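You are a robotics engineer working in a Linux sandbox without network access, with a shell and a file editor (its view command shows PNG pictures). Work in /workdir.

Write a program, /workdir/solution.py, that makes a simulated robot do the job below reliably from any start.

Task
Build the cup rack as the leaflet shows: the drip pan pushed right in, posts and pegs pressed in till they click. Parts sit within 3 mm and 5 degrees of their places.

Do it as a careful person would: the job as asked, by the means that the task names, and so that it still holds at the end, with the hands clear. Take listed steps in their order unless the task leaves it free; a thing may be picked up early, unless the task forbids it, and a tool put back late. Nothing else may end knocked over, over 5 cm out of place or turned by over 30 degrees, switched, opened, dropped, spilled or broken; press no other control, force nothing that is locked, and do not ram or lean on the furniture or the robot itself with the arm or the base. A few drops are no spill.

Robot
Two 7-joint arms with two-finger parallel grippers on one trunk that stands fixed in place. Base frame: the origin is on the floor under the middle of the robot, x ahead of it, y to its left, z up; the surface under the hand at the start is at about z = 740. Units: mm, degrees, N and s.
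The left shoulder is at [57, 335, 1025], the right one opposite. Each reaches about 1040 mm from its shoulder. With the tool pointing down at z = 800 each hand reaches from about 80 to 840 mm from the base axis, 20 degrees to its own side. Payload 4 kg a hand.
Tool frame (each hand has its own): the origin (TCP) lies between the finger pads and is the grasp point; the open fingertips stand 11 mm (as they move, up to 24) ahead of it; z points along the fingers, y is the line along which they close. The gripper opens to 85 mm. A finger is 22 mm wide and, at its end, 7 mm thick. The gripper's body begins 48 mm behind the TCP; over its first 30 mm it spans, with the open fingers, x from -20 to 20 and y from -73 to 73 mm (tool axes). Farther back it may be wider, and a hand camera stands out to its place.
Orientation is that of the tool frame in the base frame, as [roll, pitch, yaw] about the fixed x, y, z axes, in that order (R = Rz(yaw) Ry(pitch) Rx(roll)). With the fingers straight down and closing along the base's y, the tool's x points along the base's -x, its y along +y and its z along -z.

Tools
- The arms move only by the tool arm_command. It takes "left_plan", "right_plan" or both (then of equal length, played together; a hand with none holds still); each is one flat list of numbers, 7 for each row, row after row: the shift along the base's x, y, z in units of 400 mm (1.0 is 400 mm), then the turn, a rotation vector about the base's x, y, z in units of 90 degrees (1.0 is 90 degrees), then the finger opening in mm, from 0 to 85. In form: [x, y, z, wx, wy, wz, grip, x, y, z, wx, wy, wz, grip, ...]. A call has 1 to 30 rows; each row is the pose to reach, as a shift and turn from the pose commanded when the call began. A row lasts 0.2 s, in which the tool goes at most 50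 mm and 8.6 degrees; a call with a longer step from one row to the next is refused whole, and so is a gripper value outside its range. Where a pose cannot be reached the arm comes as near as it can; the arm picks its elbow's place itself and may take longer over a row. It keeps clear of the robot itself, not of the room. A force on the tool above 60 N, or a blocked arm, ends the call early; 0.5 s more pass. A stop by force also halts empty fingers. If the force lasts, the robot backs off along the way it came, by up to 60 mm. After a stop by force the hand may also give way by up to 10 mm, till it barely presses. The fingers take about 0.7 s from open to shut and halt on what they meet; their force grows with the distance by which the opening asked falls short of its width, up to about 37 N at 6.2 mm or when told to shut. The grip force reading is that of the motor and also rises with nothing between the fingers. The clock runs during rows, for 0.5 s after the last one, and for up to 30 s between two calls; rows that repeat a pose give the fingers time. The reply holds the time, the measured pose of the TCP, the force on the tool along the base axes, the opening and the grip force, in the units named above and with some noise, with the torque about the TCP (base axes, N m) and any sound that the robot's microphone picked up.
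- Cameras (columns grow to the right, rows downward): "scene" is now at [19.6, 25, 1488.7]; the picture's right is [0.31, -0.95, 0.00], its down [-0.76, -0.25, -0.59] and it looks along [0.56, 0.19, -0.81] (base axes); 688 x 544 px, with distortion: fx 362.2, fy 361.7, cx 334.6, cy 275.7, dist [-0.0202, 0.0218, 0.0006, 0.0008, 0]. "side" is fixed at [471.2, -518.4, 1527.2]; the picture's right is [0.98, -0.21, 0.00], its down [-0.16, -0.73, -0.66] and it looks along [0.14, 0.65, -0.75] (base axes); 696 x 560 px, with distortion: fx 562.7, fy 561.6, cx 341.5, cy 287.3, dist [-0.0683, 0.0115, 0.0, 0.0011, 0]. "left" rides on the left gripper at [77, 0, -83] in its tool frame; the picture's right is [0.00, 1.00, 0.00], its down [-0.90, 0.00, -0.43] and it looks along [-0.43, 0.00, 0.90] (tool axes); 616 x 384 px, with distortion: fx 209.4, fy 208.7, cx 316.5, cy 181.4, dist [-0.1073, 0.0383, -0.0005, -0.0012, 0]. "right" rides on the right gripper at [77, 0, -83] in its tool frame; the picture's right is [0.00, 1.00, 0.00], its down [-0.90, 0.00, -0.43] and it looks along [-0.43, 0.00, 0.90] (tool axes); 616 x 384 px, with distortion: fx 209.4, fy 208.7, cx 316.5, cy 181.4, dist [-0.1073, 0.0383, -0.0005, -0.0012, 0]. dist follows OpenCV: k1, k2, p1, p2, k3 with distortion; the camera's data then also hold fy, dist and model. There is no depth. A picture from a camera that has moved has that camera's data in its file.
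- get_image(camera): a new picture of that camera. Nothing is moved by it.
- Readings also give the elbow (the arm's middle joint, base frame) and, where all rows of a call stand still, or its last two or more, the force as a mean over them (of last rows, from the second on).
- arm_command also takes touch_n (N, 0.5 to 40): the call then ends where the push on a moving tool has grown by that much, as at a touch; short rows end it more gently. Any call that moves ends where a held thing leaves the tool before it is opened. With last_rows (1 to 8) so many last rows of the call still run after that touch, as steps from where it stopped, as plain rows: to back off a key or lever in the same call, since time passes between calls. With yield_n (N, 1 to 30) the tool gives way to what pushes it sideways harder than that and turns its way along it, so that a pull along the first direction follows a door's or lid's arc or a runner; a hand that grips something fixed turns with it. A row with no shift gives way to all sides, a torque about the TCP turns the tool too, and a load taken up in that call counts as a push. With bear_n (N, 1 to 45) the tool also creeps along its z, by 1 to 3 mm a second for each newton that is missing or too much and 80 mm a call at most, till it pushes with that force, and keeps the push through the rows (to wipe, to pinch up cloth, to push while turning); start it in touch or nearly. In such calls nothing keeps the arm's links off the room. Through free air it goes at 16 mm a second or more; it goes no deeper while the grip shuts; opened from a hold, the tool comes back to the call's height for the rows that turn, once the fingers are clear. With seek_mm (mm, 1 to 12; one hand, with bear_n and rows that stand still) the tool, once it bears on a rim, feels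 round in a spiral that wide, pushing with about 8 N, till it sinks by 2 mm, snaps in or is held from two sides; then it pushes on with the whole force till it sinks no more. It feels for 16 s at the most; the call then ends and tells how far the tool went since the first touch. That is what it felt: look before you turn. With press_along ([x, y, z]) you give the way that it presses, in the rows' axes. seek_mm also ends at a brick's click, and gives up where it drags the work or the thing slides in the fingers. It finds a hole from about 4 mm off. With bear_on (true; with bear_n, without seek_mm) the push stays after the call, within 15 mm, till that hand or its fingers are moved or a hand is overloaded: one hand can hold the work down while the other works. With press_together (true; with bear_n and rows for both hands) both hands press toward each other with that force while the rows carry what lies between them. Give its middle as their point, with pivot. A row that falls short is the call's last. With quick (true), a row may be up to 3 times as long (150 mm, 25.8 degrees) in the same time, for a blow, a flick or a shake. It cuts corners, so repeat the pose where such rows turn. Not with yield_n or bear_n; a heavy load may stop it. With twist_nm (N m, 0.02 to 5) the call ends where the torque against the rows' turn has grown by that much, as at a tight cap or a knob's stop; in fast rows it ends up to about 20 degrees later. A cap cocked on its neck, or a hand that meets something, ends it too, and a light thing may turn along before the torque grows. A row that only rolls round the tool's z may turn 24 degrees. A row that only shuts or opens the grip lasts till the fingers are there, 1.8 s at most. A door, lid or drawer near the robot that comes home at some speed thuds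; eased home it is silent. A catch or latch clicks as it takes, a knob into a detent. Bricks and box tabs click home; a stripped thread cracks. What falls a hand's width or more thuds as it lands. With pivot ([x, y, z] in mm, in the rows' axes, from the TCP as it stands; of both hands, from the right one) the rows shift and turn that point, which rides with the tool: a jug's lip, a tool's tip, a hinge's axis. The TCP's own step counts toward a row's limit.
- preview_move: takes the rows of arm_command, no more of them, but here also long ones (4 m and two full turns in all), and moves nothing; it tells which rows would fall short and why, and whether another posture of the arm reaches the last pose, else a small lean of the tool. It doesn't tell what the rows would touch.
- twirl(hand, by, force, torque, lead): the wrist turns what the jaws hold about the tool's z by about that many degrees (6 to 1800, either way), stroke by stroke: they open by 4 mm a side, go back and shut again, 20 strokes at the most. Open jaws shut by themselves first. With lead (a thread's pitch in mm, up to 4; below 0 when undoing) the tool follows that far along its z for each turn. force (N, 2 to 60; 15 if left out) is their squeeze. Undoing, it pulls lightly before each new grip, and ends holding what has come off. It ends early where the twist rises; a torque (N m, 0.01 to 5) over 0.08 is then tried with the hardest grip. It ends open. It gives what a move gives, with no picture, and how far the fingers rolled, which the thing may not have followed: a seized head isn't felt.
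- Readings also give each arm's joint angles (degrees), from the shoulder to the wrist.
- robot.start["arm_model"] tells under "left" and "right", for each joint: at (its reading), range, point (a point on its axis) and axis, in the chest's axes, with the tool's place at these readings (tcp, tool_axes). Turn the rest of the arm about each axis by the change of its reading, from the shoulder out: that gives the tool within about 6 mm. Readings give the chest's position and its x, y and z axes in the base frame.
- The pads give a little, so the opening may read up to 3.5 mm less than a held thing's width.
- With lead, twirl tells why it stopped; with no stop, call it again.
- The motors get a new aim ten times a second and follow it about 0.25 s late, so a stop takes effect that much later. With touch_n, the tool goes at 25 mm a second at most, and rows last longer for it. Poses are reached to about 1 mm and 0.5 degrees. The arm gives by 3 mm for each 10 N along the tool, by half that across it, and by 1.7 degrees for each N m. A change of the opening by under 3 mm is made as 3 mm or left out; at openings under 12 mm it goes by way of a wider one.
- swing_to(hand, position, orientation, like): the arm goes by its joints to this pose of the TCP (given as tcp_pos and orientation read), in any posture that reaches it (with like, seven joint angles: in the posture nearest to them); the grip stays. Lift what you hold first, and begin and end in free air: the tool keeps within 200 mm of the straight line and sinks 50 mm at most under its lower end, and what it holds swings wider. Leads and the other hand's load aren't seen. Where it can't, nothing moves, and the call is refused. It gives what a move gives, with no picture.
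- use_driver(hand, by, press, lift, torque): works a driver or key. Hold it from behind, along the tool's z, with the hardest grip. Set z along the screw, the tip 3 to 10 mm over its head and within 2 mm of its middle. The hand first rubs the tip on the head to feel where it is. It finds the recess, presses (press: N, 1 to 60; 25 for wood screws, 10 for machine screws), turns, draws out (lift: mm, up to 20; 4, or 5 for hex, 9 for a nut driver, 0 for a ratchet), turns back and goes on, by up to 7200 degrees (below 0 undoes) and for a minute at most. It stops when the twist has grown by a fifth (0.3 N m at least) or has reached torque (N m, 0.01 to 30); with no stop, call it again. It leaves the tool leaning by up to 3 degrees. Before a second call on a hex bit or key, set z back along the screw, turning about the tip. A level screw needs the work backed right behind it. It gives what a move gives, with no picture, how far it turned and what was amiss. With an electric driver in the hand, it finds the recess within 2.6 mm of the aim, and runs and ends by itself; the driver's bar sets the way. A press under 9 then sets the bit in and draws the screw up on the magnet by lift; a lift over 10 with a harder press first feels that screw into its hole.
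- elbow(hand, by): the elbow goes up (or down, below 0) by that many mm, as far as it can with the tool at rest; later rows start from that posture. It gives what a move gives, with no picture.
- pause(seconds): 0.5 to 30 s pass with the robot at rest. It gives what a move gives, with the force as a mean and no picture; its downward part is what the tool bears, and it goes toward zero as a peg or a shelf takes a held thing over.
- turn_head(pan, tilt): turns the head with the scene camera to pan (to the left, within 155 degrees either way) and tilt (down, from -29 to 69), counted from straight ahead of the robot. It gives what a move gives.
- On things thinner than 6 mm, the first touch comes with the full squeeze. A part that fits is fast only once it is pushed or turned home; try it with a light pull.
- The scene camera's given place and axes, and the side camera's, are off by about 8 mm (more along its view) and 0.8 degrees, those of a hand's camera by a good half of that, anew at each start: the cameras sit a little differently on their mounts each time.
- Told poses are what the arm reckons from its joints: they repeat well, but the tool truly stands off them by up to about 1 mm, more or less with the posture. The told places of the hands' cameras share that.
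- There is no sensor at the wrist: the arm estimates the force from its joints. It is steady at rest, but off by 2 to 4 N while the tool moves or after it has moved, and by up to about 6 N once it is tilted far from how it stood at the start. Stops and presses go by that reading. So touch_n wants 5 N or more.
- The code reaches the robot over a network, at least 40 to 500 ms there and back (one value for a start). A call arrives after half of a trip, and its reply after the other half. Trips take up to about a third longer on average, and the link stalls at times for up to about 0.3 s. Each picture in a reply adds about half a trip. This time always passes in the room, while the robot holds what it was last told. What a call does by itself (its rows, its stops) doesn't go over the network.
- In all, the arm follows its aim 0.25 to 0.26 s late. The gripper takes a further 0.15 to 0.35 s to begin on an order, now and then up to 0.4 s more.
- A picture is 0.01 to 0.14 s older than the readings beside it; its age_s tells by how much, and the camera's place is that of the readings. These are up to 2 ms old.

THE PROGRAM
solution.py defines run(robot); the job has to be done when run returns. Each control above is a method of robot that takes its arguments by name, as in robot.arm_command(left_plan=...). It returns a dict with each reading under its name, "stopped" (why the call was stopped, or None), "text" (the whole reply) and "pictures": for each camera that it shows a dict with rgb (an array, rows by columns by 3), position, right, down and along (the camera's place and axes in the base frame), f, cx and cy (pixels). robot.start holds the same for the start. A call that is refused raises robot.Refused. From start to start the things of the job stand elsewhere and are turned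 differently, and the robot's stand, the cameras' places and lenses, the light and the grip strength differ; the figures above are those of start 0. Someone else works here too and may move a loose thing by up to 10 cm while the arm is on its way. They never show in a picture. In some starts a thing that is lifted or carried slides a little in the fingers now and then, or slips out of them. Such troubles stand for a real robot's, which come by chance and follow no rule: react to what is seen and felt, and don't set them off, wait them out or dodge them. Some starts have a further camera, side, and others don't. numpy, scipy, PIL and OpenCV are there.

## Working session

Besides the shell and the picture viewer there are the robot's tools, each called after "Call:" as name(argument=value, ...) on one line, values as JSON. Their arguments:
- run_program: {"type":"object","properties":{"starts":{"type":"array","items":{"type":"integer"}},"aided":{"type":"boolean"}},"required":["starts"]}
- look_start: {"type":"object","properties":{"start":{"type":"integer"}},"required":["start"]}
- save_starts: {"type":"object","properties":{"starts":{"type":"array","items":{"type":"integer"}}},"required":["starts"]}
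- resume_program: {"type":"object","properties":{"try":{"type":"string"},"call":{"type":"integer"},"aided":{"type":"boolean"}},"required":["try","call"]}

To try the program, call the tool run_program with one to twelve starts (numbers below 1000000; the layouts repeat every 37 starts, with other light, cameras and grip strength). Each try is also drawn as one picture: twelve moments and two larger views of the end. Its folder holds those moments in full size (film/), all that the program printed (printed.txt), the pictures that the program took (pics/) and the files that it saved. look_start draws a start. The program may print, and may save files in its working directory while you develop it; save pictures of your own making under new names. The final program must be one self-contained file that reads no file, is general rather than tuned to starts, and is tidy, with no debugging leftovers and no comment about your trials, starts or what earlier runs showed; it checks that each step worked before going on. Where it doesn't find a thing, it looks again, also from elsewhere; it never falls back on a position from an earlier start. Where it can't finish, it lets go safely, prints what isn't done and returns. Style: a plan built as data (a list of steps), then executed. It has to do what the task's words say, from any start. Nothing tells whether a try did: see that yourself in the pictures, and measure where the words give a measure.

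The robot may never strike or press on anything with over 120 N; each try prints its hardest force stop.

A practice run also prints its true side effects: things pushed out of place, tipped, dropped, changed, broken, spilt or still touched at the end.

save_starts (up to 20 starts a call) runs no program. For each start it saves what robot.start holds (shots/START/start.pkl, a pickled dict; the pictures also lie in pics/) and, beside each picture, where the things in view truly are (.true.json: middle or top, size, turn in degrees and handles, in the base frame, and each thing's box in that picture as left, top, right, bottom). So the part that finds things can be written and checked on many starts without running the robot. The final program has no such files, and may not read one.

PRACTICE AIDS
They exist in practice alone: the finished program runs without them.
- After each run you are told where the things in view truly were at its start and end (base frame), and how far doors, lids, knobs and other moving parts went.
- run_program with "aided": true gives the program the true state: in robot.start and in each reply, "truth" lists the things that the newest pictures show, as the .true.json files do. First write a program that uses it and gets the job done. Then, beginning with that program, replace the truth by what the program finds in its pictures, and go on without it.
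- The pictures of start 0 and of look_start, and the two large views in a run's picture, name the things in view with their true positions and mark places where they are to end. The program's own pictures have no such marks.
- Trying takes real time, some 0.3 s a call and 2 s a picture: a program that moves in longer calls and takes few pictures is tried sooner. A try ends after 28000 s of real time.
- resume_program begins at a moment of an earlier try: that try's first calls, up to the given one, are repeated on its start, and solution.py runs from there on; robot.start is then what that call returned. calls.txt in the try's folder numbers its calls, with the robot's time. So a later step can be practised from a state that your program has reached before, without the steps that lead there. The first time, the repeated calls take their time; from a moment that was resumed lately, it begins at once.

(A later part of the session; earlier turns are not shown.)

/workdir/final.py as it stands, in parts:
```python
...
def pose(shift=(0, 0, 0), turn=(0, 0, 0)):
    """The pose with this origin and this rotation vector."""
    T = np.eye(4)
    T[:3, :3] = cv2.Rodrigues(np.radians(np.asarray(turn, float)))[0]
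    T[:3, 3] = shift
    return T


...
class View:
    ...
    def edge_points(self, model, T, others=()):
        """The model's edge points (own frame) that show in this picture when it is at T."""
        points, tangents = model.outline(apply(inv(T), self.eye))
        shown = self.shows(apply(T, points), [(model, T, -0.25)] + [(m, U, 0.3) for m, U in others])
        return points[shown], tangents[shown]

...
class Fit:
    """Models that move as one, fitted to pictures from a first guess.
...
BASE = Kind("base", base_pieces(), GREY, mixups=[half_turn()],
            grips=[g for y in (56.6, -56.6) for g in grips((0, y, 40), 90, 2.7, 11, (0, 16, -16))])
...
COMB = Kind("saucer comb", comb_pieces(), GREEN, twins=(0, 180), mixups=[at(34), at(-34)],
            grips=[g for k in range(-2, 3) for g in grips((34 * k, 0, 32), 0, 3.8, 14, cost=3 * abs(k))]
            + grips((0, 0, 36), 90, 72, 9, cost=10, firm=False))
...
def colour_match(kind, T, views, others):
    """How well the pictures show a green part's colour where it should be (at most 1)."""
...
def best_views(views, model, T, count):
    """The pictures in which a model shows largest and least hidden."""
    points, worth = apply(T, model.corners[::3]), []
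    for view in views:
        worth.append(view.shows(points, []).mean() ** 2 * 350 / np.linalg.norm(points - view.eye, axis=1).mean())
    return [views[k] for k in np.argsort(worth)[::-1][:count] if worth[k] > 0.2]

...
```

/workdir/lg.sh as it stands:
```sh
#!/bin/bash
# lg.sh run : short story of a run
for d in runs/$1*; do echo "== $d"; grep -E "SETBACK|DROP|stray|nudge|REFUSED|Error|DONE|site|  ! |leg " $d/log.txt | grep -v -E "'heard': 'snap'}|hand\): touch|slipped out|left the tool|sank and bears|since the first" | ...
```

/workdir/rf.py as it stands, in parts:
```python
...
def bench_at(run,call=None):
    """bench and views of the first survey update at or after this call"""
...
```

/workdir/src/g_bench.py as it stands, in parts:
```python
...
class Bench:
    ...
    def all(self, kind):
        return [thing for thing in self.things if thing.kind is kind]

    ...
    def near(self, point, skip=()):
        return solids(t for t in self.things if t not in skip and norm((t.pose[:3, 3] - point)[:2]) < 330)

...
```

Call:
run_program(starts=[129,103,105,106,107,108,109,110,92,86], aided=true)

```text
start 129: the program ran to its end; ended at 837 s after 446 calls; force stops 0; side effects: none; picture: runs/031_start129/film.png
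truly, at the start (base frame, mm): cup rack base middle [576.0, 133.0, 768.0], turned -3.0 degrees; drip pan middle [700.0, -228.0, 755.0], turned -91.0 degrees; saucer comb middle [815.0, 460.0, 763.0], turned 82.0 degrees; chopstick holder middle [931.0, -209.0, 780.0], turned 27.0 degrees; divider middle [543.0, -95.0, 789.0], turned -91.0 degrees; upper tier middle [561.0, 421.0, 752.0], turned 36.0 degrees; carrying bar middle [746.0, 229.0, 757.0], turned -179.0 degrees; carrying bar middle [486.0, 0.0, 757.0], turned -63.0 degrees; rack post middle [586.0, -183.0, 816.0], turned 91.0 degrees; rack post middle [586.0, -243.0, 816.0], turned 91.0 degrees; rack post middle [587.0, -303.0, 816.0], turned 91.0 degrees; rack post middle [587.0, -363.0, 816.0], turned 91.0 degrees; cup peg middle [458.0, -123.0, 748.0], turned -103.0 degrees; cup peg middle [450.0, -211.0, 748.0], turned 152.0 degrees; cup peg middle [455.0, -326.0, 748.0], turned 170.0 degrees; slotted block middle [543.0, -95.0, 752.0], turned -91.0 degrees
truly, at the end (base frame, mm): cup rack base middle [402.0, 160.0, 768.0], turned -140.0 degrees; drip pan middle [393.0, 172.0, 759.0], turned -140.0 degrees; saucer comb middle [403.0, 161.0, 791.0], turned -140.0 degrees; chopstick holder middle [310.0, 84.0, 785.0], turned -140.0 degrees; divider middle [306.0, 82.0, 794.0], turned 40.0 degrees; upper tier middle [402.0, 160.0, 893.0], turned -140.0 degrees; carrying bar middle [486.0, 230.0, 922.0], turned 40.0 degrees; carrying bar middle [319.0, 91.0, 922.0], turned 40.0 degrees; rack post middle [282.0, 135.0, 848.0], turned 40.0 degrees; rack post middle [357.0, 46.0, 848.0], turned 57.0 degrees; rack post middle [522.0, 185.0, 848.0], turned 130.0 degrees; rack post middle [448.0,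 274.0, 848.0], turned 70.0 degrees; cup peg middle [448.0, 199.0, 919.0], turned -152.0 degrees; cup peg middle [356.0, 122.0, 919.0], turned -145.0 degrees; cup peg middle [402.0, 160.0, 919.0], turned -151.0 degrees; sealing ring middle [544.0, -595.0, 754.0], turned 90.0 degrees
Setback: the divider is not where it was
The rack is built.

start 103: the program ran to its end; ended at 1047 s after 497 calls; force stops 0; side effects: none; picture: runs/031_start103/film.png
truly, at the start (base frame, mm): cup rack base middle [474.0, 268.0, 768.0], turned -7.0 degrees; drip pan middle [750.0, -53.0, 755.0], turned -87.0 degrees; saucer comb middle [771.0, 488.0, 763.0], turned -89.0 degrees; chopstick holder middle [784.0, -220.0, 780.0], turned -97.0 degrees; divider middle [562.0, 98.0, 789.0], turned -107.0 degrees; upper tier middle [588.0, 590.0, 752.0], turned 73.0 degrees; carrying bar middle [688.0, 230.0, 757.0], turned 80.0 degrees; carrying bar middle [695.0, 124.0, 757.0], turned -39.0 degrees; rack post middle [641.0, 0.0, 816.0], turned 90.0 degrees; rack post middle [641.0, -60.0, 816.0], turned 90.0 degrees; rack post middle [641.0, -120.0, 816.0], turned 90.0 degrees; rack post middle [641.0, -180.0, 816.0], turned 90.0 degrees; cup peg middle [509.0, -27.0, 748.0], turned -155.0 degrees; cup peg middle [557.0, -80.0, 748.0], turned 142.0 degrees; cup peg middle [488.0, -112.0, 748.0], turned -151.0 degrees; slotted block middle [562.0, 98.0, 752.0], turned -107.0 degrees
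truly, at the end (base frame, mm): cup rack base middle [424.0, 139.0, 768.0], turned -130.0 degrees; drip pan middle [413.0, 150.0, 759.0], turned -131.0 degrees; saucer comb middle [423.0, 140.0, 791.0], turned -130.0 degrees; chopstick holder middle [346.0, 48.0, 785.0], turned -130.0 degrees; divider middle [343.0, 45.0, 794.0], turned 49.0 degrees; upper tier middle [424.0, 139.0, 893.0], turned -131.0 degrees; carrying bar middle [354.0, 57.0, 922.0], turned 49.0 degrees; carrying bar middle [494.0, 221.0, 922.0], turned 49.0 degrees; rack post middle [538.0, 184.0, 848.0], turned 50.0 degrees; rack post middle [450.0, 259.0, 848.0], turned 49.0 degrees; rack post middle [310.0, 95.0, 848.0], turned 49.0 degrees; rack post middle [398.0, 19.0, 848.0], turned 49.0 degrees; cup peg middle [424.0, 139.0, 919.0], turned -135.0 degrees; cup peg middle [463.0, 185.0, 919.0], turned -164.0 degrees; cup peg middle [385.0, 94.0, 919.0], turned -115.0 degrees; sealing ring middle [594.0, -445.0, 754.0], turned 90.0 degrees
Setback: the fingers do not get hold of the peg
The rack is built.

start 105: the program ran to its end; ended at 857 s after 386 calls; force stops 0; side effects: none; picture: runs/031_start105/film.png
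truly, at the start (base frame, mm): cup rack base middle [407.0, 238.0, 768.0], turned 171.0 degrees; drip pan middle [760.0, -117.0, 755.0], turned -96.0 degrees; saucer comb middle [828.0, 522.0, 763.0], turned -1.0 degrees; chopstick holder middle [713.0, -263.0, 780.0], turned -86.0 degrees; divider middle [511.0, 43.0, 789.0], turned -78.0 degrees; upper tier middle [534.0, 525.0, 752.0], turned 82.0 degrees; carrying bar middle [649.0, 165.0, 757.0], turned 28.0 degrees; carrying bar middle [750.0, 168.0, 757.0], turned 176.0 degrees; rack post middle [607.0, -70.0, 816.0], turned 94.0 degrees; rack post middle [611.0, -129.0, 816.0], turned 94.0 degrees; rack post middle [614.0, -189.0, 816.0], turned 94.0 degrees; rack post middle [618.0, -249.0, 816.0], turned 94.0 degrees; cup peg middle [472.0, -14.0, 748.0], turned 126.0 degrees; cup peg middle [450.0, -128.0, 748.0], turned -127.0 degrees; cup peg middle [509.0, -175.0, 748.0], turned 158.0 degrees; post block middle [591.0, -161.0, 752.0], turned -86.0 degrees
truly, at the end (base frame, mm): cup rack base middle [401.0, 139.0, 768.0], turned -140.0 degrees; drip pan middle [392.0, 151.0, 759.0], turned -140.0 degrees; saucer comb middle [402.0, 139.0, 791.0], turned 40.0 degrees; chopstick holder middle [309.0, 63.0, 785.0], turned -140.0 degrees; divider middle [306.0, 60.0, 794.0], turned -140.0 degrees; upper tier middle [402.0, 139.0, 893.0], turned -140.0 degrees; carrying bar middle [319.0, 70.0, 922.0], turned -140.0 degrees; carrying bar middle [484.0, 209.0, 922.0], turned 40.0 degrees; rack post middle [447.0, 253.0, 848.0], turned 40.0 degrees; rack post middle [281.0, 114.0, 848.0], turned 40.0 degrees; rack post middle [356.0, 25.0, 848.0], turned 40.0 degrees; rack post middle [521.0, 164.0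, 848.0], turned 130.0 degrees; cup peg middle [448.0, 178.0, 919.0], turned -132.0 degrees; cup peg middle [402.0, 139.0, 919.0], turned -149.0 degrees; cup peg middle [356.0, 101.0, 919.0], turned -150.0 degrees; sealing ring middle [544.0, -495.0, 754.0], turned 90.0 degrees
The rack is built.

start 106: the program ran to its end; ended at 774 s after 438 calls; force stops 0; side effects: none; picture: runs/031_start106/film.png
truly, at the start (base frame, mm): cup rack base middle [529.0, 187.0, 768.0], turned -155.0 degrees; drip pan middle [745.0, -119.0, 755.0], turned -86.0 degrees; saucer comb middle [686.0, 555.0, 763.0], turned -73.0 degrees; chopstick holder middle [712.0, -266.0, 780.0], turned -90.0 degrees; divider middle [498.0, 17.0, 789.0], turned -59.0 degrees; upper tier middle [418.0, 438.0, 752.0], turned -14.0 degrees; carrying bar middle [698.0, 232.0, 757.0], turned -179.0 degrees; carrying bar middle [747.0, 152.0, 757.0], turned 174.0 degrees; rack post middle [587.0, -81.0, 816.0], turned 96.0 degrees; rack post middle [594.0, -140.0, 816.0], turned 96.0 degrees; rack post middle [600.0, -200.0, 816.0], turned 96.0 degrees; rack post middle [607.0, -260.0, 816.0], turned 96.0 degrees; cup peg middle [442.0, -54.0, 748.0], turned -122.0 degrees; cup peg middle [466.0, -98.0, 748.0], turned 120.0 degrees; cup peg middle [496.0, -210.0, 748.0], turned 138.0 degrees; post block middle [575.0, -173.0, 752.0], turned -84.0 degrees
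truly, at the end (base frame, mm): cup rack base middle [404.0, 140.0, 768.0], turned -140.0 degrees; drip pan middle [393.0, 151.0, 759.0], turned -140.0 degrees; saucer comb middle [404.0, 140.0, 791.0], turned -139.0 degrees; chopstick holder middle [312.0, 64.0, 785.0], turned -140.0 degrees; divider middle [310.0, 61.0, 794.0], turned -140.0 degrees; upper tier middle [404.0, 140.0, 893.0], turned 40.0 degrees; carrying bar middle [321.0, 70.0, 922.0], turned 40.0 degrees; carrying bar middle [487.0, 209.0, 922.0], turned -140.0 degrees; rack post middle [524.0, 166.0, 848.0], turned 41.0 degrees; rack post middle [284.0, 115.0, 848.0], turned 40.0 degrees; rack post middle [359.0, 26.0, 848.0], turned 40.0 degrees; rack post middle [449.0, 254.0, 848.0], turned 161.0 degrees; cup peg middle [404.0, 140.0, 919.0], turned -151.0 degrees; cup peg middle [358.0, 101.0, 919.0], turned -129.0 degrees; cup peg middle [450.0, 178.0, 919.0], turned 73.0 degrees; sealing ring middle [544.0, -495.0, 754.0], turned 90.0 degrees
Setback: the base is not where it was
The rack is built.

start 107: the program ran to its end; ended at 1147 s after 599 calls; force stops 0; side effects: none; picture: runs/031_start107/film.png
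truly, at the start (base frame, mm): cup rack base middle [533.0, 194.0, 768.0], turned -143.0 degrees; drip pan middle [701.0, -111.0, 755.0], turned -93.0 degrees; saucer comb middle [794.0, 511.0, 763.0], turned -72.0 degrees; chopstick holder middle [865.0, -290.0, 780.0], turned 59.0 degrees; divider middle [534.0, 15.0, 789.0], turned -90.0 degrees; upper tier middle [466.0, 478.0, 752.0], turned 20.0 degrees; carrying bar middle [742.0, 287.0, 757.0], turned 163.0 degrees; carrying bar middle [724.0, 127.0, 757.0], turned -159.0 degrees; rack post middle [591.0, -50.0, 816.0], turned 90.0 degrees; rack post middle [591.0, -110.0, 816.0], turned 90.0 degrees; rack post middle [591.0, -170.0, 816.0], turned 90.0 degrees; rack post middle [591.0, -230.0, 816.0], turned 90.0 degrees; cup peg middle [448.0, -121.0, 748.0], turned -149.0 degrees; cup peg middle [510.0, -134.0, 748.0], turned 158.0 degrees; cup peg middle [462.0, -217.0, 748.0], turned -179.0 degrees; slotted block middle [534.0, 15.0, 752.0], turned -90.0 degrees
truly, at the end (base frame, mm): cup rack base middle [376.0, 119.0, 768.0], turned 110.0 degrees; drip pan middle [391.0, 125.0, 759.0], turned 110.0 degrees; saucer comb middle [376.0, 119.0, 791.0], turned 110.0 degrees; chopstick holder middle [336.0, 231.0, 785.0], turned 110.0 degrees; divider middle [335.0, 235.0, 794.0], turned 110.0 degrees; upper tier middle [377.0, 119.0, 893.0], turned 110.0 degrees; carrying bar middle [341.0, 221.0, 922.0], turned -70.0 degrees; carrying bar middle [413.0, 18.0, 922.0], turned -70.0 degrees; rack post middle [395.0, 240.0, 848.0], turned -70.0 degrees; rack post middle [468.0, 37.0, 848.0], turned -71.0 degrees; rack post middle [285.0, 201.0, 848.0], turned -71.0 degrees; rack post middle [358.0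, -2.0, 848.0], turned -70.0 degrees; cup peg middle [377.0, 119.0, 919.0], turned 99.0 degrees; cup peg middle [397.0, 63.0, 919.0], turned 116.0 degrees; cup peg middle [357.0, 176.0, 919.0], turned 121.0 degrees; sealing ring middle [544.0, -495.0, 754.0], turned 90.0 degrees
Setback: the base has slipped out of the fingers
Setback: the base is not where it was
Setback: the base has to be moved to make room for the drip pan
Setback: the peg has slipped out of the fingers
The rack is built.

start 108: the program ran to its end; ended at 802 s after 418 calls; force stops 0; side effects: none; picture: runs/031_start108/film.png
truly, at the start (base frame, mm): cup rack base middle [511.0, 134.0, 768.0], turned -154.0 degrees; drip pan middle [820.0, -200.0, 755.0], turned -96.0 degrees; saucer comb middle [826.0, 480.0, 763.0], turned 141.0 degrees; chopstick holder middle [400.0, -122.0, 780.0], turned 49.0 degrees; divider middle [590.0, -53.0, 789.0], turned -103.0 degrees; upper tier middle [453.0, 423.0, 752.0], turned -56.0 degrees; carrying bar middle [717.0, 210.0, 757.0], turned -142.0 degrees; carrying bar middle [734.0, 13.0, 757.0], turned -10.0 degrees; rack post middle [646.0, -128.0, 816.0], turned 90.0 degrees; rack post middle [646.0, -188.0, 816.0], turned 90.0 degrees; rack post middle [646.0, -248.0, 816.0], turned 90.0 degrees; rack post middle [646.0, -308.0, 816.0], turned 90.0 degrees; cup peg middle [498.0, -88.0, 748.0], turned 132.0 degrees; cup peg middle [600.0, -218.0, 782.0], turned 90.0 degrees; cup peg middle [543.0, -257.0, 748.0], turned 8.0 degrees; post block middle [624.0, -218.0, 752.0], turned -90.0 degrees
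truly, at the end (base frame, mm): cup rack base middle [462.0, 100.0, 768.0], turned -140.0 degrees; drip pan middle [452.0, 111.0, 759.0], turned -140.0 degrees; saucer comb middle [461.0, 101.0, 791.0], turned -140.0 degrees; chopstick holder middle [371.0, 23.0, 785.0], turned -140.0 degrees; divider middle [367.0, 20.0, 794.0], turned 40.0 degrees; upper tier middle [462.0, 100.0, 893.0], turned 40.0 degrees; carrying bar middle [379.0, 31.0, 922.0], turned 40.0 degrees; carrying bar middle [544.0, 169.0, 922.0], turned 40.0 degrees; rack post middle [416.0, -14.0, 848.0], turned 39.0 degrees; rack post middle [342.0, 76.0, 848.0], turned 39.0 degrees; rack post middle [508.0, 214.0, 848.0], turned 47.0 degrees; rack post middle [582.0, 125.0, 848.0], turned 130.0 degrees; cup peg middle [462.0, 100.0, 919.0], turned -149.0 degrees; cup peg middle [415.0, 61.0, 919.0], turned -26.0 degrees; cup peg middle [508.0, 138.0, 919.0], turned -127.0 degrees; sealing ring middle [594.0, -545.0, 754.0], turned 90.0 degrees
Setback: the divider has slipped out of the fingers
The rack is built.

start 109: the program ran to its end; ended at 828 s after 438 calls; force stops 0; side effects: none; picture: runs/031_start109/film.png
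truly, at the start (base frame, mm): cup rack base middle [474.0, -3.0, 768.0], turned 46.0 degrees; drip pan middle [736.0, -348.0, 755.0], turned -14.0 degrees; saucer comb middle [819.0, 334.0, 763.0], turned 71.0 degrees; chopstick holder middle [689.0, -121.0, 780.0], turned -172.0 degrees; divider middle [534.0, -185.0, 789.0], turned -90.0 degrees; upper tier middle [499.0, 277.0, 752.0], turned -85.0 degrees; carrying bar middle [622.0, 318.0, 757.0], turned -173.0 degrees; carrying bar middle [652.0, 105.0, 757.0], turned -10.0 degrees; rack post middle [591.0, -250.0, 816.0], turned 90.0 degrees; rack post middle [591.0, -310.0, 816.0], turned 90.0 degrees; rack post middle [591.0, -370.0, 816.0], turned 90.0 degrees; rack post middle [591.0, -430.0, 816.0], turned 90.0 degrees; cup peg middle [490.0, -280.0, 748.0], turned 51.0 degrees; cup peg middle [513.0, -382.0, 748.0], turned 166.0 degrees; cup peg middle [553.0, -489.0, 748.0], turned 95.0 degrees; post block middle [569.0, -340.0, 752.0], turned -90.0 degrees
truly, at the end (base frame, mm): cup rack base middle [379.0, -21.0, 768.0], turned 100.0 degrees; drip pan middle [394.0, -17.0, 759.0], turned 100.0 degrees; saucer comb middle [378.0, -19.0, 791.0], turned 100.0 degrees; chopstick holder middle [357.0, 97.0, 785.0], turned 100.0 degrees; divider middle [356.0, 102.0, 794.0], turned 101.0 degrees; upper tier middle [379.0, -20.0, 893.0], turned -80.0 degrees; carrying bar middle [360.0, 86.0, 922.0], turned -80.0 degrees; carrying bar middle [398.0, -127.0, 922.0], turned -80.0 degrees; rack post middle [341.0, -137.0, 848.0], turned -80.0 degrees; rack post middle [455.0, -117.0, 848.0], turned -80.0 degrees; rack post middle [416.0, 96.0, 848.0], turned -80.0 degrees; rack post middle [302.0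, 75.0, 848.0], turned -80.0 degrees; cup peg middle [368.0, 39.0, 919.0], turned 89.0 degrees; cup peg middle [389.0, -79.0, 919.0], turned 90.0 degrees; cup peg middle [379.0, -20.0, 919.0], turned 103.0 degrees; sealing ring middle [544.0, -621.0, 754.0], turned 90.0 degrees
The rack is built.

start 110: the program ran to its end; ended at 1565 s after 780 calls; force stops 0; side effects: none; picture: runs/031_start110/film.png
truly, at the start (base frame, mm): cup rack base middle [624.0, 284.0, 768.0], turned -89.0 degrees; drip pan middle [838.0, -37.0, 755.0], turned -180.0 degrees; saucer comb middle [744.0, 674.0, 763.0], turned 81.0 degrees; chopstick holder middle [731.0, -174.0, 780.0], turned -89.0 degrees; divider middle [488.0, 172.0, 789.0], turned -83.0 degrees; upper tier middle [464.0, 583.0, 752.0], turned 67.0 degrees; carrying bar middle [748.0, 436.0, 757.0], turned 10.0 degrees; carrying bar middle [453.0, 350.0, 757.0], turned 130.0 degrees; rack post middle [623.0, 33.0, 816.0], turned 88.0 degrees; rack post middle [620.0, -27.0, 816.0], turned 88.0 degrees; rack post middle [618.0, -87.0, 816.0], turned 88.0 degrees; rack post middle [616.0, -147.0, 816.0], turned 88.0 degrees; cup peg middle [509.0, 29.0, 748.0], turned -163.0 degrees; cup peg middle [521.0, -52.0, 748.0], turned 113.0 degrees; cup peg middle [537.0, -120.0, 748.0], turned -151.0 degrees; sealing ring middle [544.0, -245.0, 754.0], turned 90.0 degrees
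truly, at the end (base frame, mm): cup rack base middle [278.0, -201.0, 768.0], turned 90.0 degrees; drip pan middle [293.0, -202.0, 759.0], turned 90.0 degrees; saucer comb middle [279.0, -202.0, 791.0], turned -91.0 degrees; chopstick holder middle [278.0, -81.0, 785.0], turned 90.0 degrees; divider middle [278.0, -78.0, 794.0], turned -90.0 degrees; upper tier middle [277.0, -201.0, 893.0], turned 90.0 degrees; carrying bar middle [277.0, -309.0, 922.0], turned -90.0 degrees; carrying bar middle [278.0, -94.0, 922.0], turned 90.0 degrees; rack post middle [220.0, -93.0, 848.0], turned -107.0 degrees; rack post middle [219.0, -309.0, 848.0], turned 29.0 degrees; rack post middle [335.0, -309.0, 848.0], turned 150.0 degrees; rack post middle [336.0, -93.0, 848.0], turned -91.0 degrees; cup peg middle [278.0, -141.0, 919.0], turned 102.0 degrees; cup peg middle [277.0, -201.0, 919.0], turned 61.0 degrees; cup peg middle [277.0, -261.0, 919.0], turned -49.0 degrees; water filter base middle [614.0, -635.0, 764.0], turned -90.0 degrees
Setback: the peg was hemmed in
Setback: the peg has slipped out of the fingers
Setback: there is no way to bring the saucer comb to its place
Setback: there is no way to bring the saucer comb to its place
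Setback: there is no way to bring the saucer comb to its place
Setback: there is no way to bring the saucer comb to its place
Setback: there is no way to bring the saucer comb to its place
Setback: there is no way to bring the saucer comb to its place
Setback: there is no way to bring the saucer comb to its place
Setback: there is no way to bring the saucer comb to its place
Setback: there is no way to bring the saucer comb to its place
Setback: there is no way to bring the saucer comb to its place
Setback: there is no way to bring the saucer comb to its place
Setback: there is no way to bring the saucer comb to its place
Not done: step 3 (saucer comb)

start 92: the program ran to its end; ended at 910 s after 445 calls; force stops 0; side effects: none; picture: runs/031_start92/film.png
truly, at the start (base frame, mm): cup rack base middle [576.0, 133.0, 768.0], turned -3.0 degrees; drip pan middle [700.0, -228.0, 755.0], turned -91.0 degrees; saucer comb middle [815.0, 460.0, 763.0], turned 82.0 degrees; chopstick holder middle [931.0, -209.0, 780.0], turned 27.0 degrees; divider middle [543.0, -95.0, 789.0], turned -91.0 degrees; upper tier middle [561.0, 421.0, 752.0], turned 36.0 degrees; carrying bar middle [746.0, 229.0, 757.0], turned -179.0 degrees; carrying bar middle [486.0, 0.0, 757.0], turned -63.0 degrees; rack post middle [586.0, -183.0, 816.0], turned 91.0 degrees; rack post middle [586.0, -243.0, 816.0], turned 91.0 degrees; rack post middle [587.0, -303.0, 816.0], turned 91.0 degrees; rack post middle [587.0, -363.0, 816.0], turned 91.0 degrees; cup peg middle [458.0, -123.0, 748.0], turned -103.0 degrees; cup peg middle [450.0, -211.0, 748.0], turned 152.0 degrees; cup peg middle [455.0, -326.0, 748.0], turned 170.0 degrees; slotted block middle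 [543.0, -95.0, 752.0], turned -91.0 degrees
truly, at the end (base frame, mm): cup rack base middle [404.0, 158.0, 768.0], turned -140.0 degrees; drip pan middle [396.0, 171.0, 759.0], turned -140.0 degrees; saucer comb middle [404.0, 157.0, 791.0], turned -140.0 degrees; chopstick holder middle [313.0, 81.0, 785.0], turned -140.0 degrees; divider middle [309.0, 79.0, 794.0], turned -140.0 degrees; upper tier middle [405.0, 158.0, 893.0], turned -140.0 degrees; carrying bar middle [488.0, 227.0, 922.0], turned 40.0 degrees; carrying bar middle [322.0, 89.0, 922.0], turned 40.0 degrees; rack post middle [450.0, 272.0, 848.0], turned 40.0 degrees; rack post middle [359.0, 44.0, 848.0], turned 40.0 degrees; rack post middle [525.0, 183.0, 848.0], turned 130.0 degrees; rack post middle [284.0, 133.0, 848.0], turned 40.0 degrees; cup peg middle [451.0, 196.0, 919.0], turned -147.0 degrees; cup peg middle [359.0, 119.0, 919.0], turned -149.0 degrees; cup peg middle [405.0, 158.0, 919.0], turned -148.0 degrees; sealing ring middle [544.0, -595.0, 754.0], turned 90.0 degrees
Setback: the saucer comb is not where it was
The rack is built.

start 86: the program ran to its end; ended at 728 s after 404 calls; force stops 0; side effects: none; picture: runs/031_start86/film.png
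truly, at the start (base frame, mm): cup rack base middle [576.0, 195.0, 768.0], turned -14.0 degrees; drip pan middle [724.0, -115.0, 755.0], turned -90.0 degrees; saucer comb middle [833.0, 545.0, 763.0], turned -95.0 degrees; chopstick holder middle [760.0, -250.0, 780.0], turned -94.0 degrees; divider middle [549.0, 46.0, 789.0], turned -107.0 degrees; upper tier middle [539.0, 450.0, 752.0], turned -57.0 degrees; carrying bar middle [749.0, 275.0, 757.0], turned 177.0 degrees; carrying bar middle [752.0, 73.0, 757.0], turned 176.0 degrees; rack post middle [596.0, -88.0, 816.0], turned 94.0 degrees; rack post middle [600.0, -148.0, 816.0], turned 94.0 degrees; rack post middle [603.0, -208.0, 816.0], turned 94.0 degrees; rack post middle [607.0, -268.0, 816.0], turned 94.0 degrees; cup peg middle [480.0, 6.0, 748.0], turned -103.0 degrees; cup peg middle [484.0, -104.0, 748.0], turned 162.0 degrees; cup peg middle [499.0, -206.0, 748.0], turned 179.0 degrees; post block middle [580.0, -179.0, 752.0], turned -86.0 degrees
truly, at the end (base frame, mm): cup rack base middle [422.0, 220.0, 768.0], turned -30.0 degrees; drip pan middle [415.0, 205.0, 759.0], turned -30.0 degrees; saucer comb middle [421.0, 219.0, 791.0], turned 150.0 degrees; chopstick holder middle [525.0, 159.0, 785.0], turned -30.0 degrees; divider middle [529.0, 157.0, 794.0], turned 150.0 degrees; upper tier middle [422.0, 219.0, 893.0], turned 150.0 degrees; carrying bar middle [516.0, 165.0, 922.0], turned 150.0 degrees; carrying bar middle [329.0, 274.0, 922.0], turned 150.0 degrees; rack post middle [486.0, 115.0, 848.0], turned 150.0 degrees; rack post middle [358.0, 324.0, 848.0], turned 30.0 degrees; rack post middle [300.0, 224.0, 848.0], turned 150.0 degrees; rack post middle [545.0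, 216.0, 848.0], turned 150.0 degrees; cup peg middle [422.0, 219.0, 919.0], turned -22.0 degrees; cup peg middle [370.0, 249.0, 919.0], turned 11.0 degrees; cup peg middle [474.0, 189.0, 919.0], turned 71.0 degrees; sealing ring middle [544.0, -495.0, 754.0], turned 90.0 degrees
The rack is built.
```

```bash
cd /workdir && ./lg.sh 031_start110 120;  grep -n -E "saucer comb|site " runs/031_start110/log.txt | cut -d: -f2- | cut -c1-150 | head -48; ./lg.sh 031_start107 120
```

```text
== runs/031_start110

  #25 site 47 [280 -200] 90 | base ..drip .sauc .chop .divi .post .post .post .post .uppe ..peg ...peg .
  #333 nudge [529 -69 769] [524 -118 769] | 
  #339 X peg was hemmed in | ..
  #390 DROP peg [468 27 760] [423 37 749] | ..peg .carr ..carr .
  #525 X no way saucer comb | .^.^.^.^.^.^.^.^.^.^.^
#25 40s found saucer comb 0.84 [748.5 678.4 740.0] 81.01 [0.0 0.0 1.0]
#25 40s found saucer comb 0.82 [747.0 675.1 740.0] 81.06 [0.0 0.0 1.0]
#25 40s check saucer comb 0.79 [0.1 -0.3 -0.0 0.0 -0.0 -0.1]
#25 40s site 47.25 [280.0 -200.0] 90.00
#78 171s leg saucer comb 0.95 left [-0.0 3.6 44.5] 16.00 1
#82 184s locate saucer comb 0.69 [-0.5 -0.2 0.1 -0.0 -0.0 -0.1]
#87 190s hold saucer comb 0.73 0 0.73 [-0.3 0.2 -1.1] [-0.0 0.1 0.1] 4.10
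#91 201s hold saucer comb 0.70 0 0.70 [-0.1 -0.1 -0.3] [-0.1 0.0 -0.0] 4.10
#93 204s hold saucer comb 0.71 0 0.71 [0.1 -0.1 -0.1] [-0.0 0.0 -0.0] 4.10
#98 211s   measure saucer comb 0.82 0 [0.4 1.2 0.9 -0.4 -0.2 -0.3]
#98 211s seated saucer comb 0.82 [-0.4 -1.2 0.9] 0.52
#98 211s    DONE saucer comb true-est [-0.7 1.0 0.0] tilt 0/0.5 yaw -0.3 | host true-est [0.5 0.5 0.0] tilt 0/0.0 yaw -0.5
#361 764s   measure saucer comb 0.78 0 [0.5 1.3 -0.7 -0.3 -0.2 -0.3]
#361 764s inspect saucer comb 0.78 1.57 0.49 True
#414 862s   measure saucer comb 0.72 0 [0.5 1.2 -0.7 -0.5 -0.1 -0.3]
#414 862s inspect saucer comb 0.72 1.51 0.57 True
#525 1080s   measure saucer comb 0.66 0 [-1.8 -3.1 -3.8 0.1 0.4 -0.4]
#525 1080s inspect saucer comb 0.66 5.23 0.58 False
#525 1080s   measure saucer comb 0.66 0 [-1.8 -3.1 -3.8 0.1 0.4 -0.4]
#525 1080s leg saucer comb 1030.48 right [-34.0 51.0 50.0] 44.90 0
#525 1080s SETBACK there is no way to bring the saucer comb to its place
#549 1138s   measure saucer comb 0.56 0 [1.1 1.8 0.0 -0.0 -0.1 0.1]
#549 1138s leg saucer comb 1026.31 right [-34.0 51.0 50.0] 44.93 0
#549 1138s SETBACK there is no way to bring the saucer comb to its place
#572 1191s   measure saucer comb 0.59 0 [0.2 1.0 0.0 0.0 -0.1 -0.1]
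#572 1191s leg saucer comb 1024.22 right [-34.0 51.0 50.0] 44.92 0
#572 1191s SETBACK there is no way to bring the saucer comb to its place
#595 1232s   measure saucer comb 0.56 0 [0.1 0.7 0.0 -0.0 -0.3 0.0]
#595 1232s leg saucer comb 1022.93 right [-34.0 51.0 50.0] 44.97 0
#595 1232s SETBACK there is no way to bring the saucer comb to its place
#617 1270s   measure saucer comb 0.59 0 [0.1 0.7 0.0 -0.4 -0.1 -0.0]
#617 1270s leg saucer comb 1021.45 right [-34.0 48.0 53.0] 45.35 0
#617 1270s SETBACK there is no way to bring the saucer comb to its place
#639 1307s   measure saucer comb 0.57 0 [0.0 -0.6 0.0 -2.1 -0.1 -0.0]
#639 1307s leg saucer comb 1020.46 right [-0.0 48.0 53.0] 47.42 0
#639 1307s SETBACK there is no way to bring the saucer comb to its place
#661 1346s   measure saucer comb 0.61 0 [-0.1 0.1 0.0 -0.5 0.2 0.0]
#661 1346s leg saucer comb 1020.15 right [-0.0 48.0 53.0] 47.91 0
#661 1346s SETBACK there is no way to bring the saucer comb to its place
#683 1383s   measure saucer comb 0.62 0 [-0.0 0.4 0.0 -0.1 0.0 -0.1]
#683 1383s leg saucer comb 1019.84 right [-0.0 48.0 53.0] 47.97 0
#683 1383s SETBACK there is no way to bring the saucer comb to its place
#705 1421s   measure saucer comb 0.69 0 [-0.1 0.2 0.0 -0.4 0.1 0.0]
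#705 1421s leg saucer comb 1019.73 right [-0.0 48.0 53.0] 48.33 0
#705 1421s SETBACK there is no way to bring the saucer comb to its place
#728 1460s   measure saucer comb 0.65 0 [-0.0 0.2 0.0 0.1 -0.2 -0.0]
#728 1460s leg saucer comb 1019.54 right [-0.0 48.0 53.0] 48.26 0
#728 1460s SETBACK there is no way to bring the saucer comb to its place
== runs/031_start107

  #24 site 12 [420 100] -140 | 
  #35 DROP base [507 178 760] [533 194 740] | 
  #60 site 12 [420 100] -140 | base ..
  #109 X base is not where it was | 
  #145 X base has to be moved to make room for the drip pan | 
  #169 site 11 [380 120] 110 | base .drip .sauc .chop .divi .post .post .post .post .uppe ..peg ...peg ..
  #466 DROP peg [312 -188 763] [293 -186 749] | ..peg .carr .carr 
```

View /workdir/runs/031_start110/film.png

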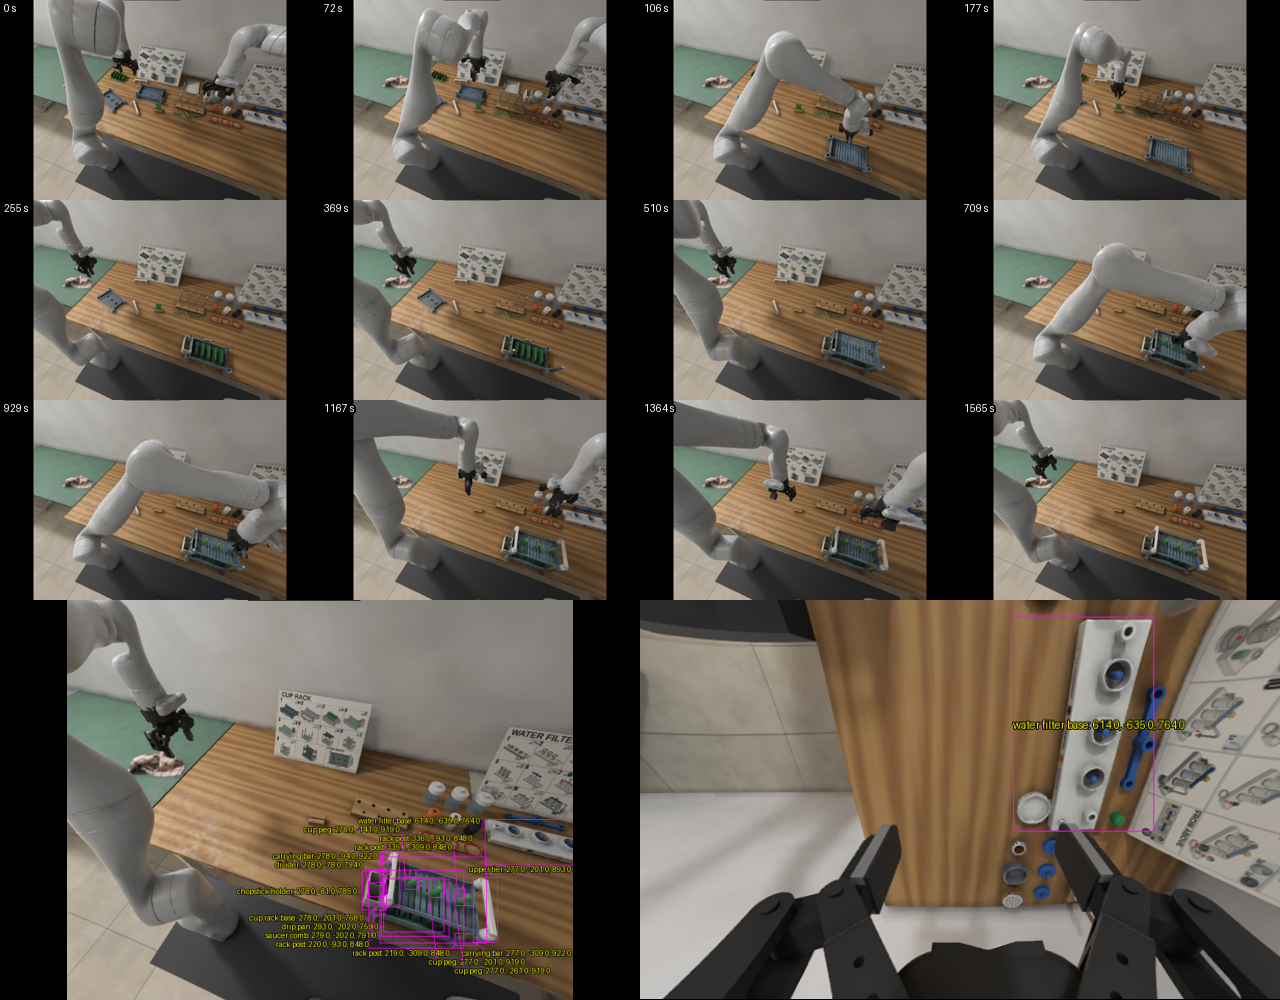

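```bash
cd /workdir && cat runs/02[6-9]*/log.txt runs/03*/log.txt | grep -E " inspect " | sed -E 's/^#[0-9]+ [0-9]+s inspect //' | python3 -c "
import sys,re,collections,numpy as np
D=collections.defaultdict(list)
for l in sys.stdin:
    m=re.match(r'(.*?) ([\d.]+) ([\d.]+) ([\d.]+) (\w+)',l); D[m[1]].append([float(m[2]),float(m[3]),float(m[4]),m[5]=='True'])
for k,v in D.items():
    v=np.array(v); print(k,len(v),'false',int((v[:,3]==0).sum()),'scores',np.sort(v[:,0])[:5],'miss',np.sort(v[:,1])[-6:],'tilt',np.sort(v[:,2])[-3:])"
grep -H -E " inspect .*False" runs/02[6-9]*/log.txt runs/03*/log.txt | cut -c6-100 | head -20
cat > t54.py <<'E'
from rf import *
b,views=bench_at('031_start110',525); b0,_=bench_at('031_start110',414)
comb=b.all(COMB)[0]; base=b.all(BASE)[0]; comb.pose=base.pose@inv(b0.all(BASE)[0].pose)@b0.all(COMB)[0].pose
seen=best_views(views,COMB.model,comb.pose,5); print([v.number for v in seen]); others=b.near(comb.pose[:3,3],[comb])
print([len(v.edge_points(COMB.model,comb.pose,others)[0]) for v in seen])
for sp in ([0.4,0.4,0.04,0.4,0.4,0.4],[1,1,2,.5,.5,.5],[.1,.1,.04,.1,.1,.1]):
    f=Fit([(COMB.model,comb.pose)],seen,comb.pose@pose(COMB.model.middle),sp,(4,3,2,2),others); print(f.score,f.change.round(1),colour_match(COMB,f.pose,seen,others))
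E
python3 t54.py; grep -n -E "check base|check upper" runs/031_start110/log.txt | tail -14 | cut -c1-100
```

```text
upper tier 108 false 0 scores [0.5  0.55 0.57 0.58 0.58] miss [1.32 1.34 1.37 1.39 1.51 2.27] tilt [0.42 0.46 0.58]
saucer comb 255 false 1 scores [0.45 0.53 0.54 0.54 0.56] miss [2.38 2.4  2.44 2.51 2.75 5.23] tilt [1.37 1.4  1.7 ]
chopstick holder 250 false 0 scores [0.65 0.65 0.66 0.66 0.66] miss [2.13 2.17 2.18 2.27 2.32 2.58] tilt [2.46 2.48 2.71]
carrying bar 105 false 0 scores [0.55 0.56 0.56 0.58 0.58] miss [1.24 1.25 1.25 1.44 1.53 1.71] tilt [0.95 1.01 1.04]
drip pan 275 false 2 scores [0.66 0.67 0.67 0.68 0.68] miss [ 2.44  2.47  2.54  2.7  76.04 76.3 ] tilt [1.3  2.95 3.44]
divider 3 false 0 scores [0.68 0.7  0.74] miss [0.5  0.52 0.64] tilt [0.06 0.25 0.36]
031_start107/log.txt:#131 246s inspect drip pan 0.71 76.04 2.95 False
031_start107/log.txt:#169 328s inspect drip pan 0.75 76.30 3.44 False
031_start110/log.txt:#525 1080s inspect saucer comb 0.66 5.23 0.58 False
[148, 160, 156, 152]
[0, 468, 461, 407]
0.6103681562608909 [-1.7 -1.2 -0.   1.2  0.1 -0.1] 0.9577102657140157
0.6842560673043158 [-2.2 -3.8 -3.9 -0.   0.4 -0.2] 0.9251786053333136
0.6381231722820703 [ 0.   0.2 -0.   0.2  0.  -0. ] 0.8664250461828141
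500:#361 764s check base 0.68 [0.3 1.5 -0.2 0.0 -0.0 -0.0]
555:#414 862s check base 0.69 [0.3 0.1 -0.2 0.0 -0.0 0.0]
726:#525 1080s check base 0.59 [1.1 1.8 -0.1 0.0 -0.0 0.1]
744:#549 1138s check base 0.62 [-0.1 -0.2 -0.1 0.0 0.0 0.0]
757:#572 1191s check base 0.63 [0.1 -0.1 -0.1 0.0 0.0 0.0]
770:#595 1232s check base 0.63 [-0.2 0.1 -0.1 0.0 0.0 -0.1]
782:#617 1270s check base 0.62 [0.2 -0.1 -0.1 0.0 0.0 0.0]
794:#639 1307s check base 0.64 [-0.0 0.1 -0.1 0.0 0.0 -0.0]
806:#661 1346s check base 0.64 [0.1 -0.0 -0.1 0.0 0.0 -0.0]
818:#683 1383s check base 0.63 [0.1 -0.1 -0.1 0.0 -0.0 0.0]
830:#705 1421s check base 0.64 [-0.1 -0.1 -0.1 0.0 0.0 0.0]
843:#728 1460s check base 0.63 [-0.0 0.1 -0.1 0.0 -0.0 -0.0]
857:#752 1501s check base 0.63 [0.1 0.1 -0.1 0.0 -0.0 0.1]
870:#775 1541s check base 0.63 [0.1 0.0 -0.1 0.0 -0.0 -0.0]
```

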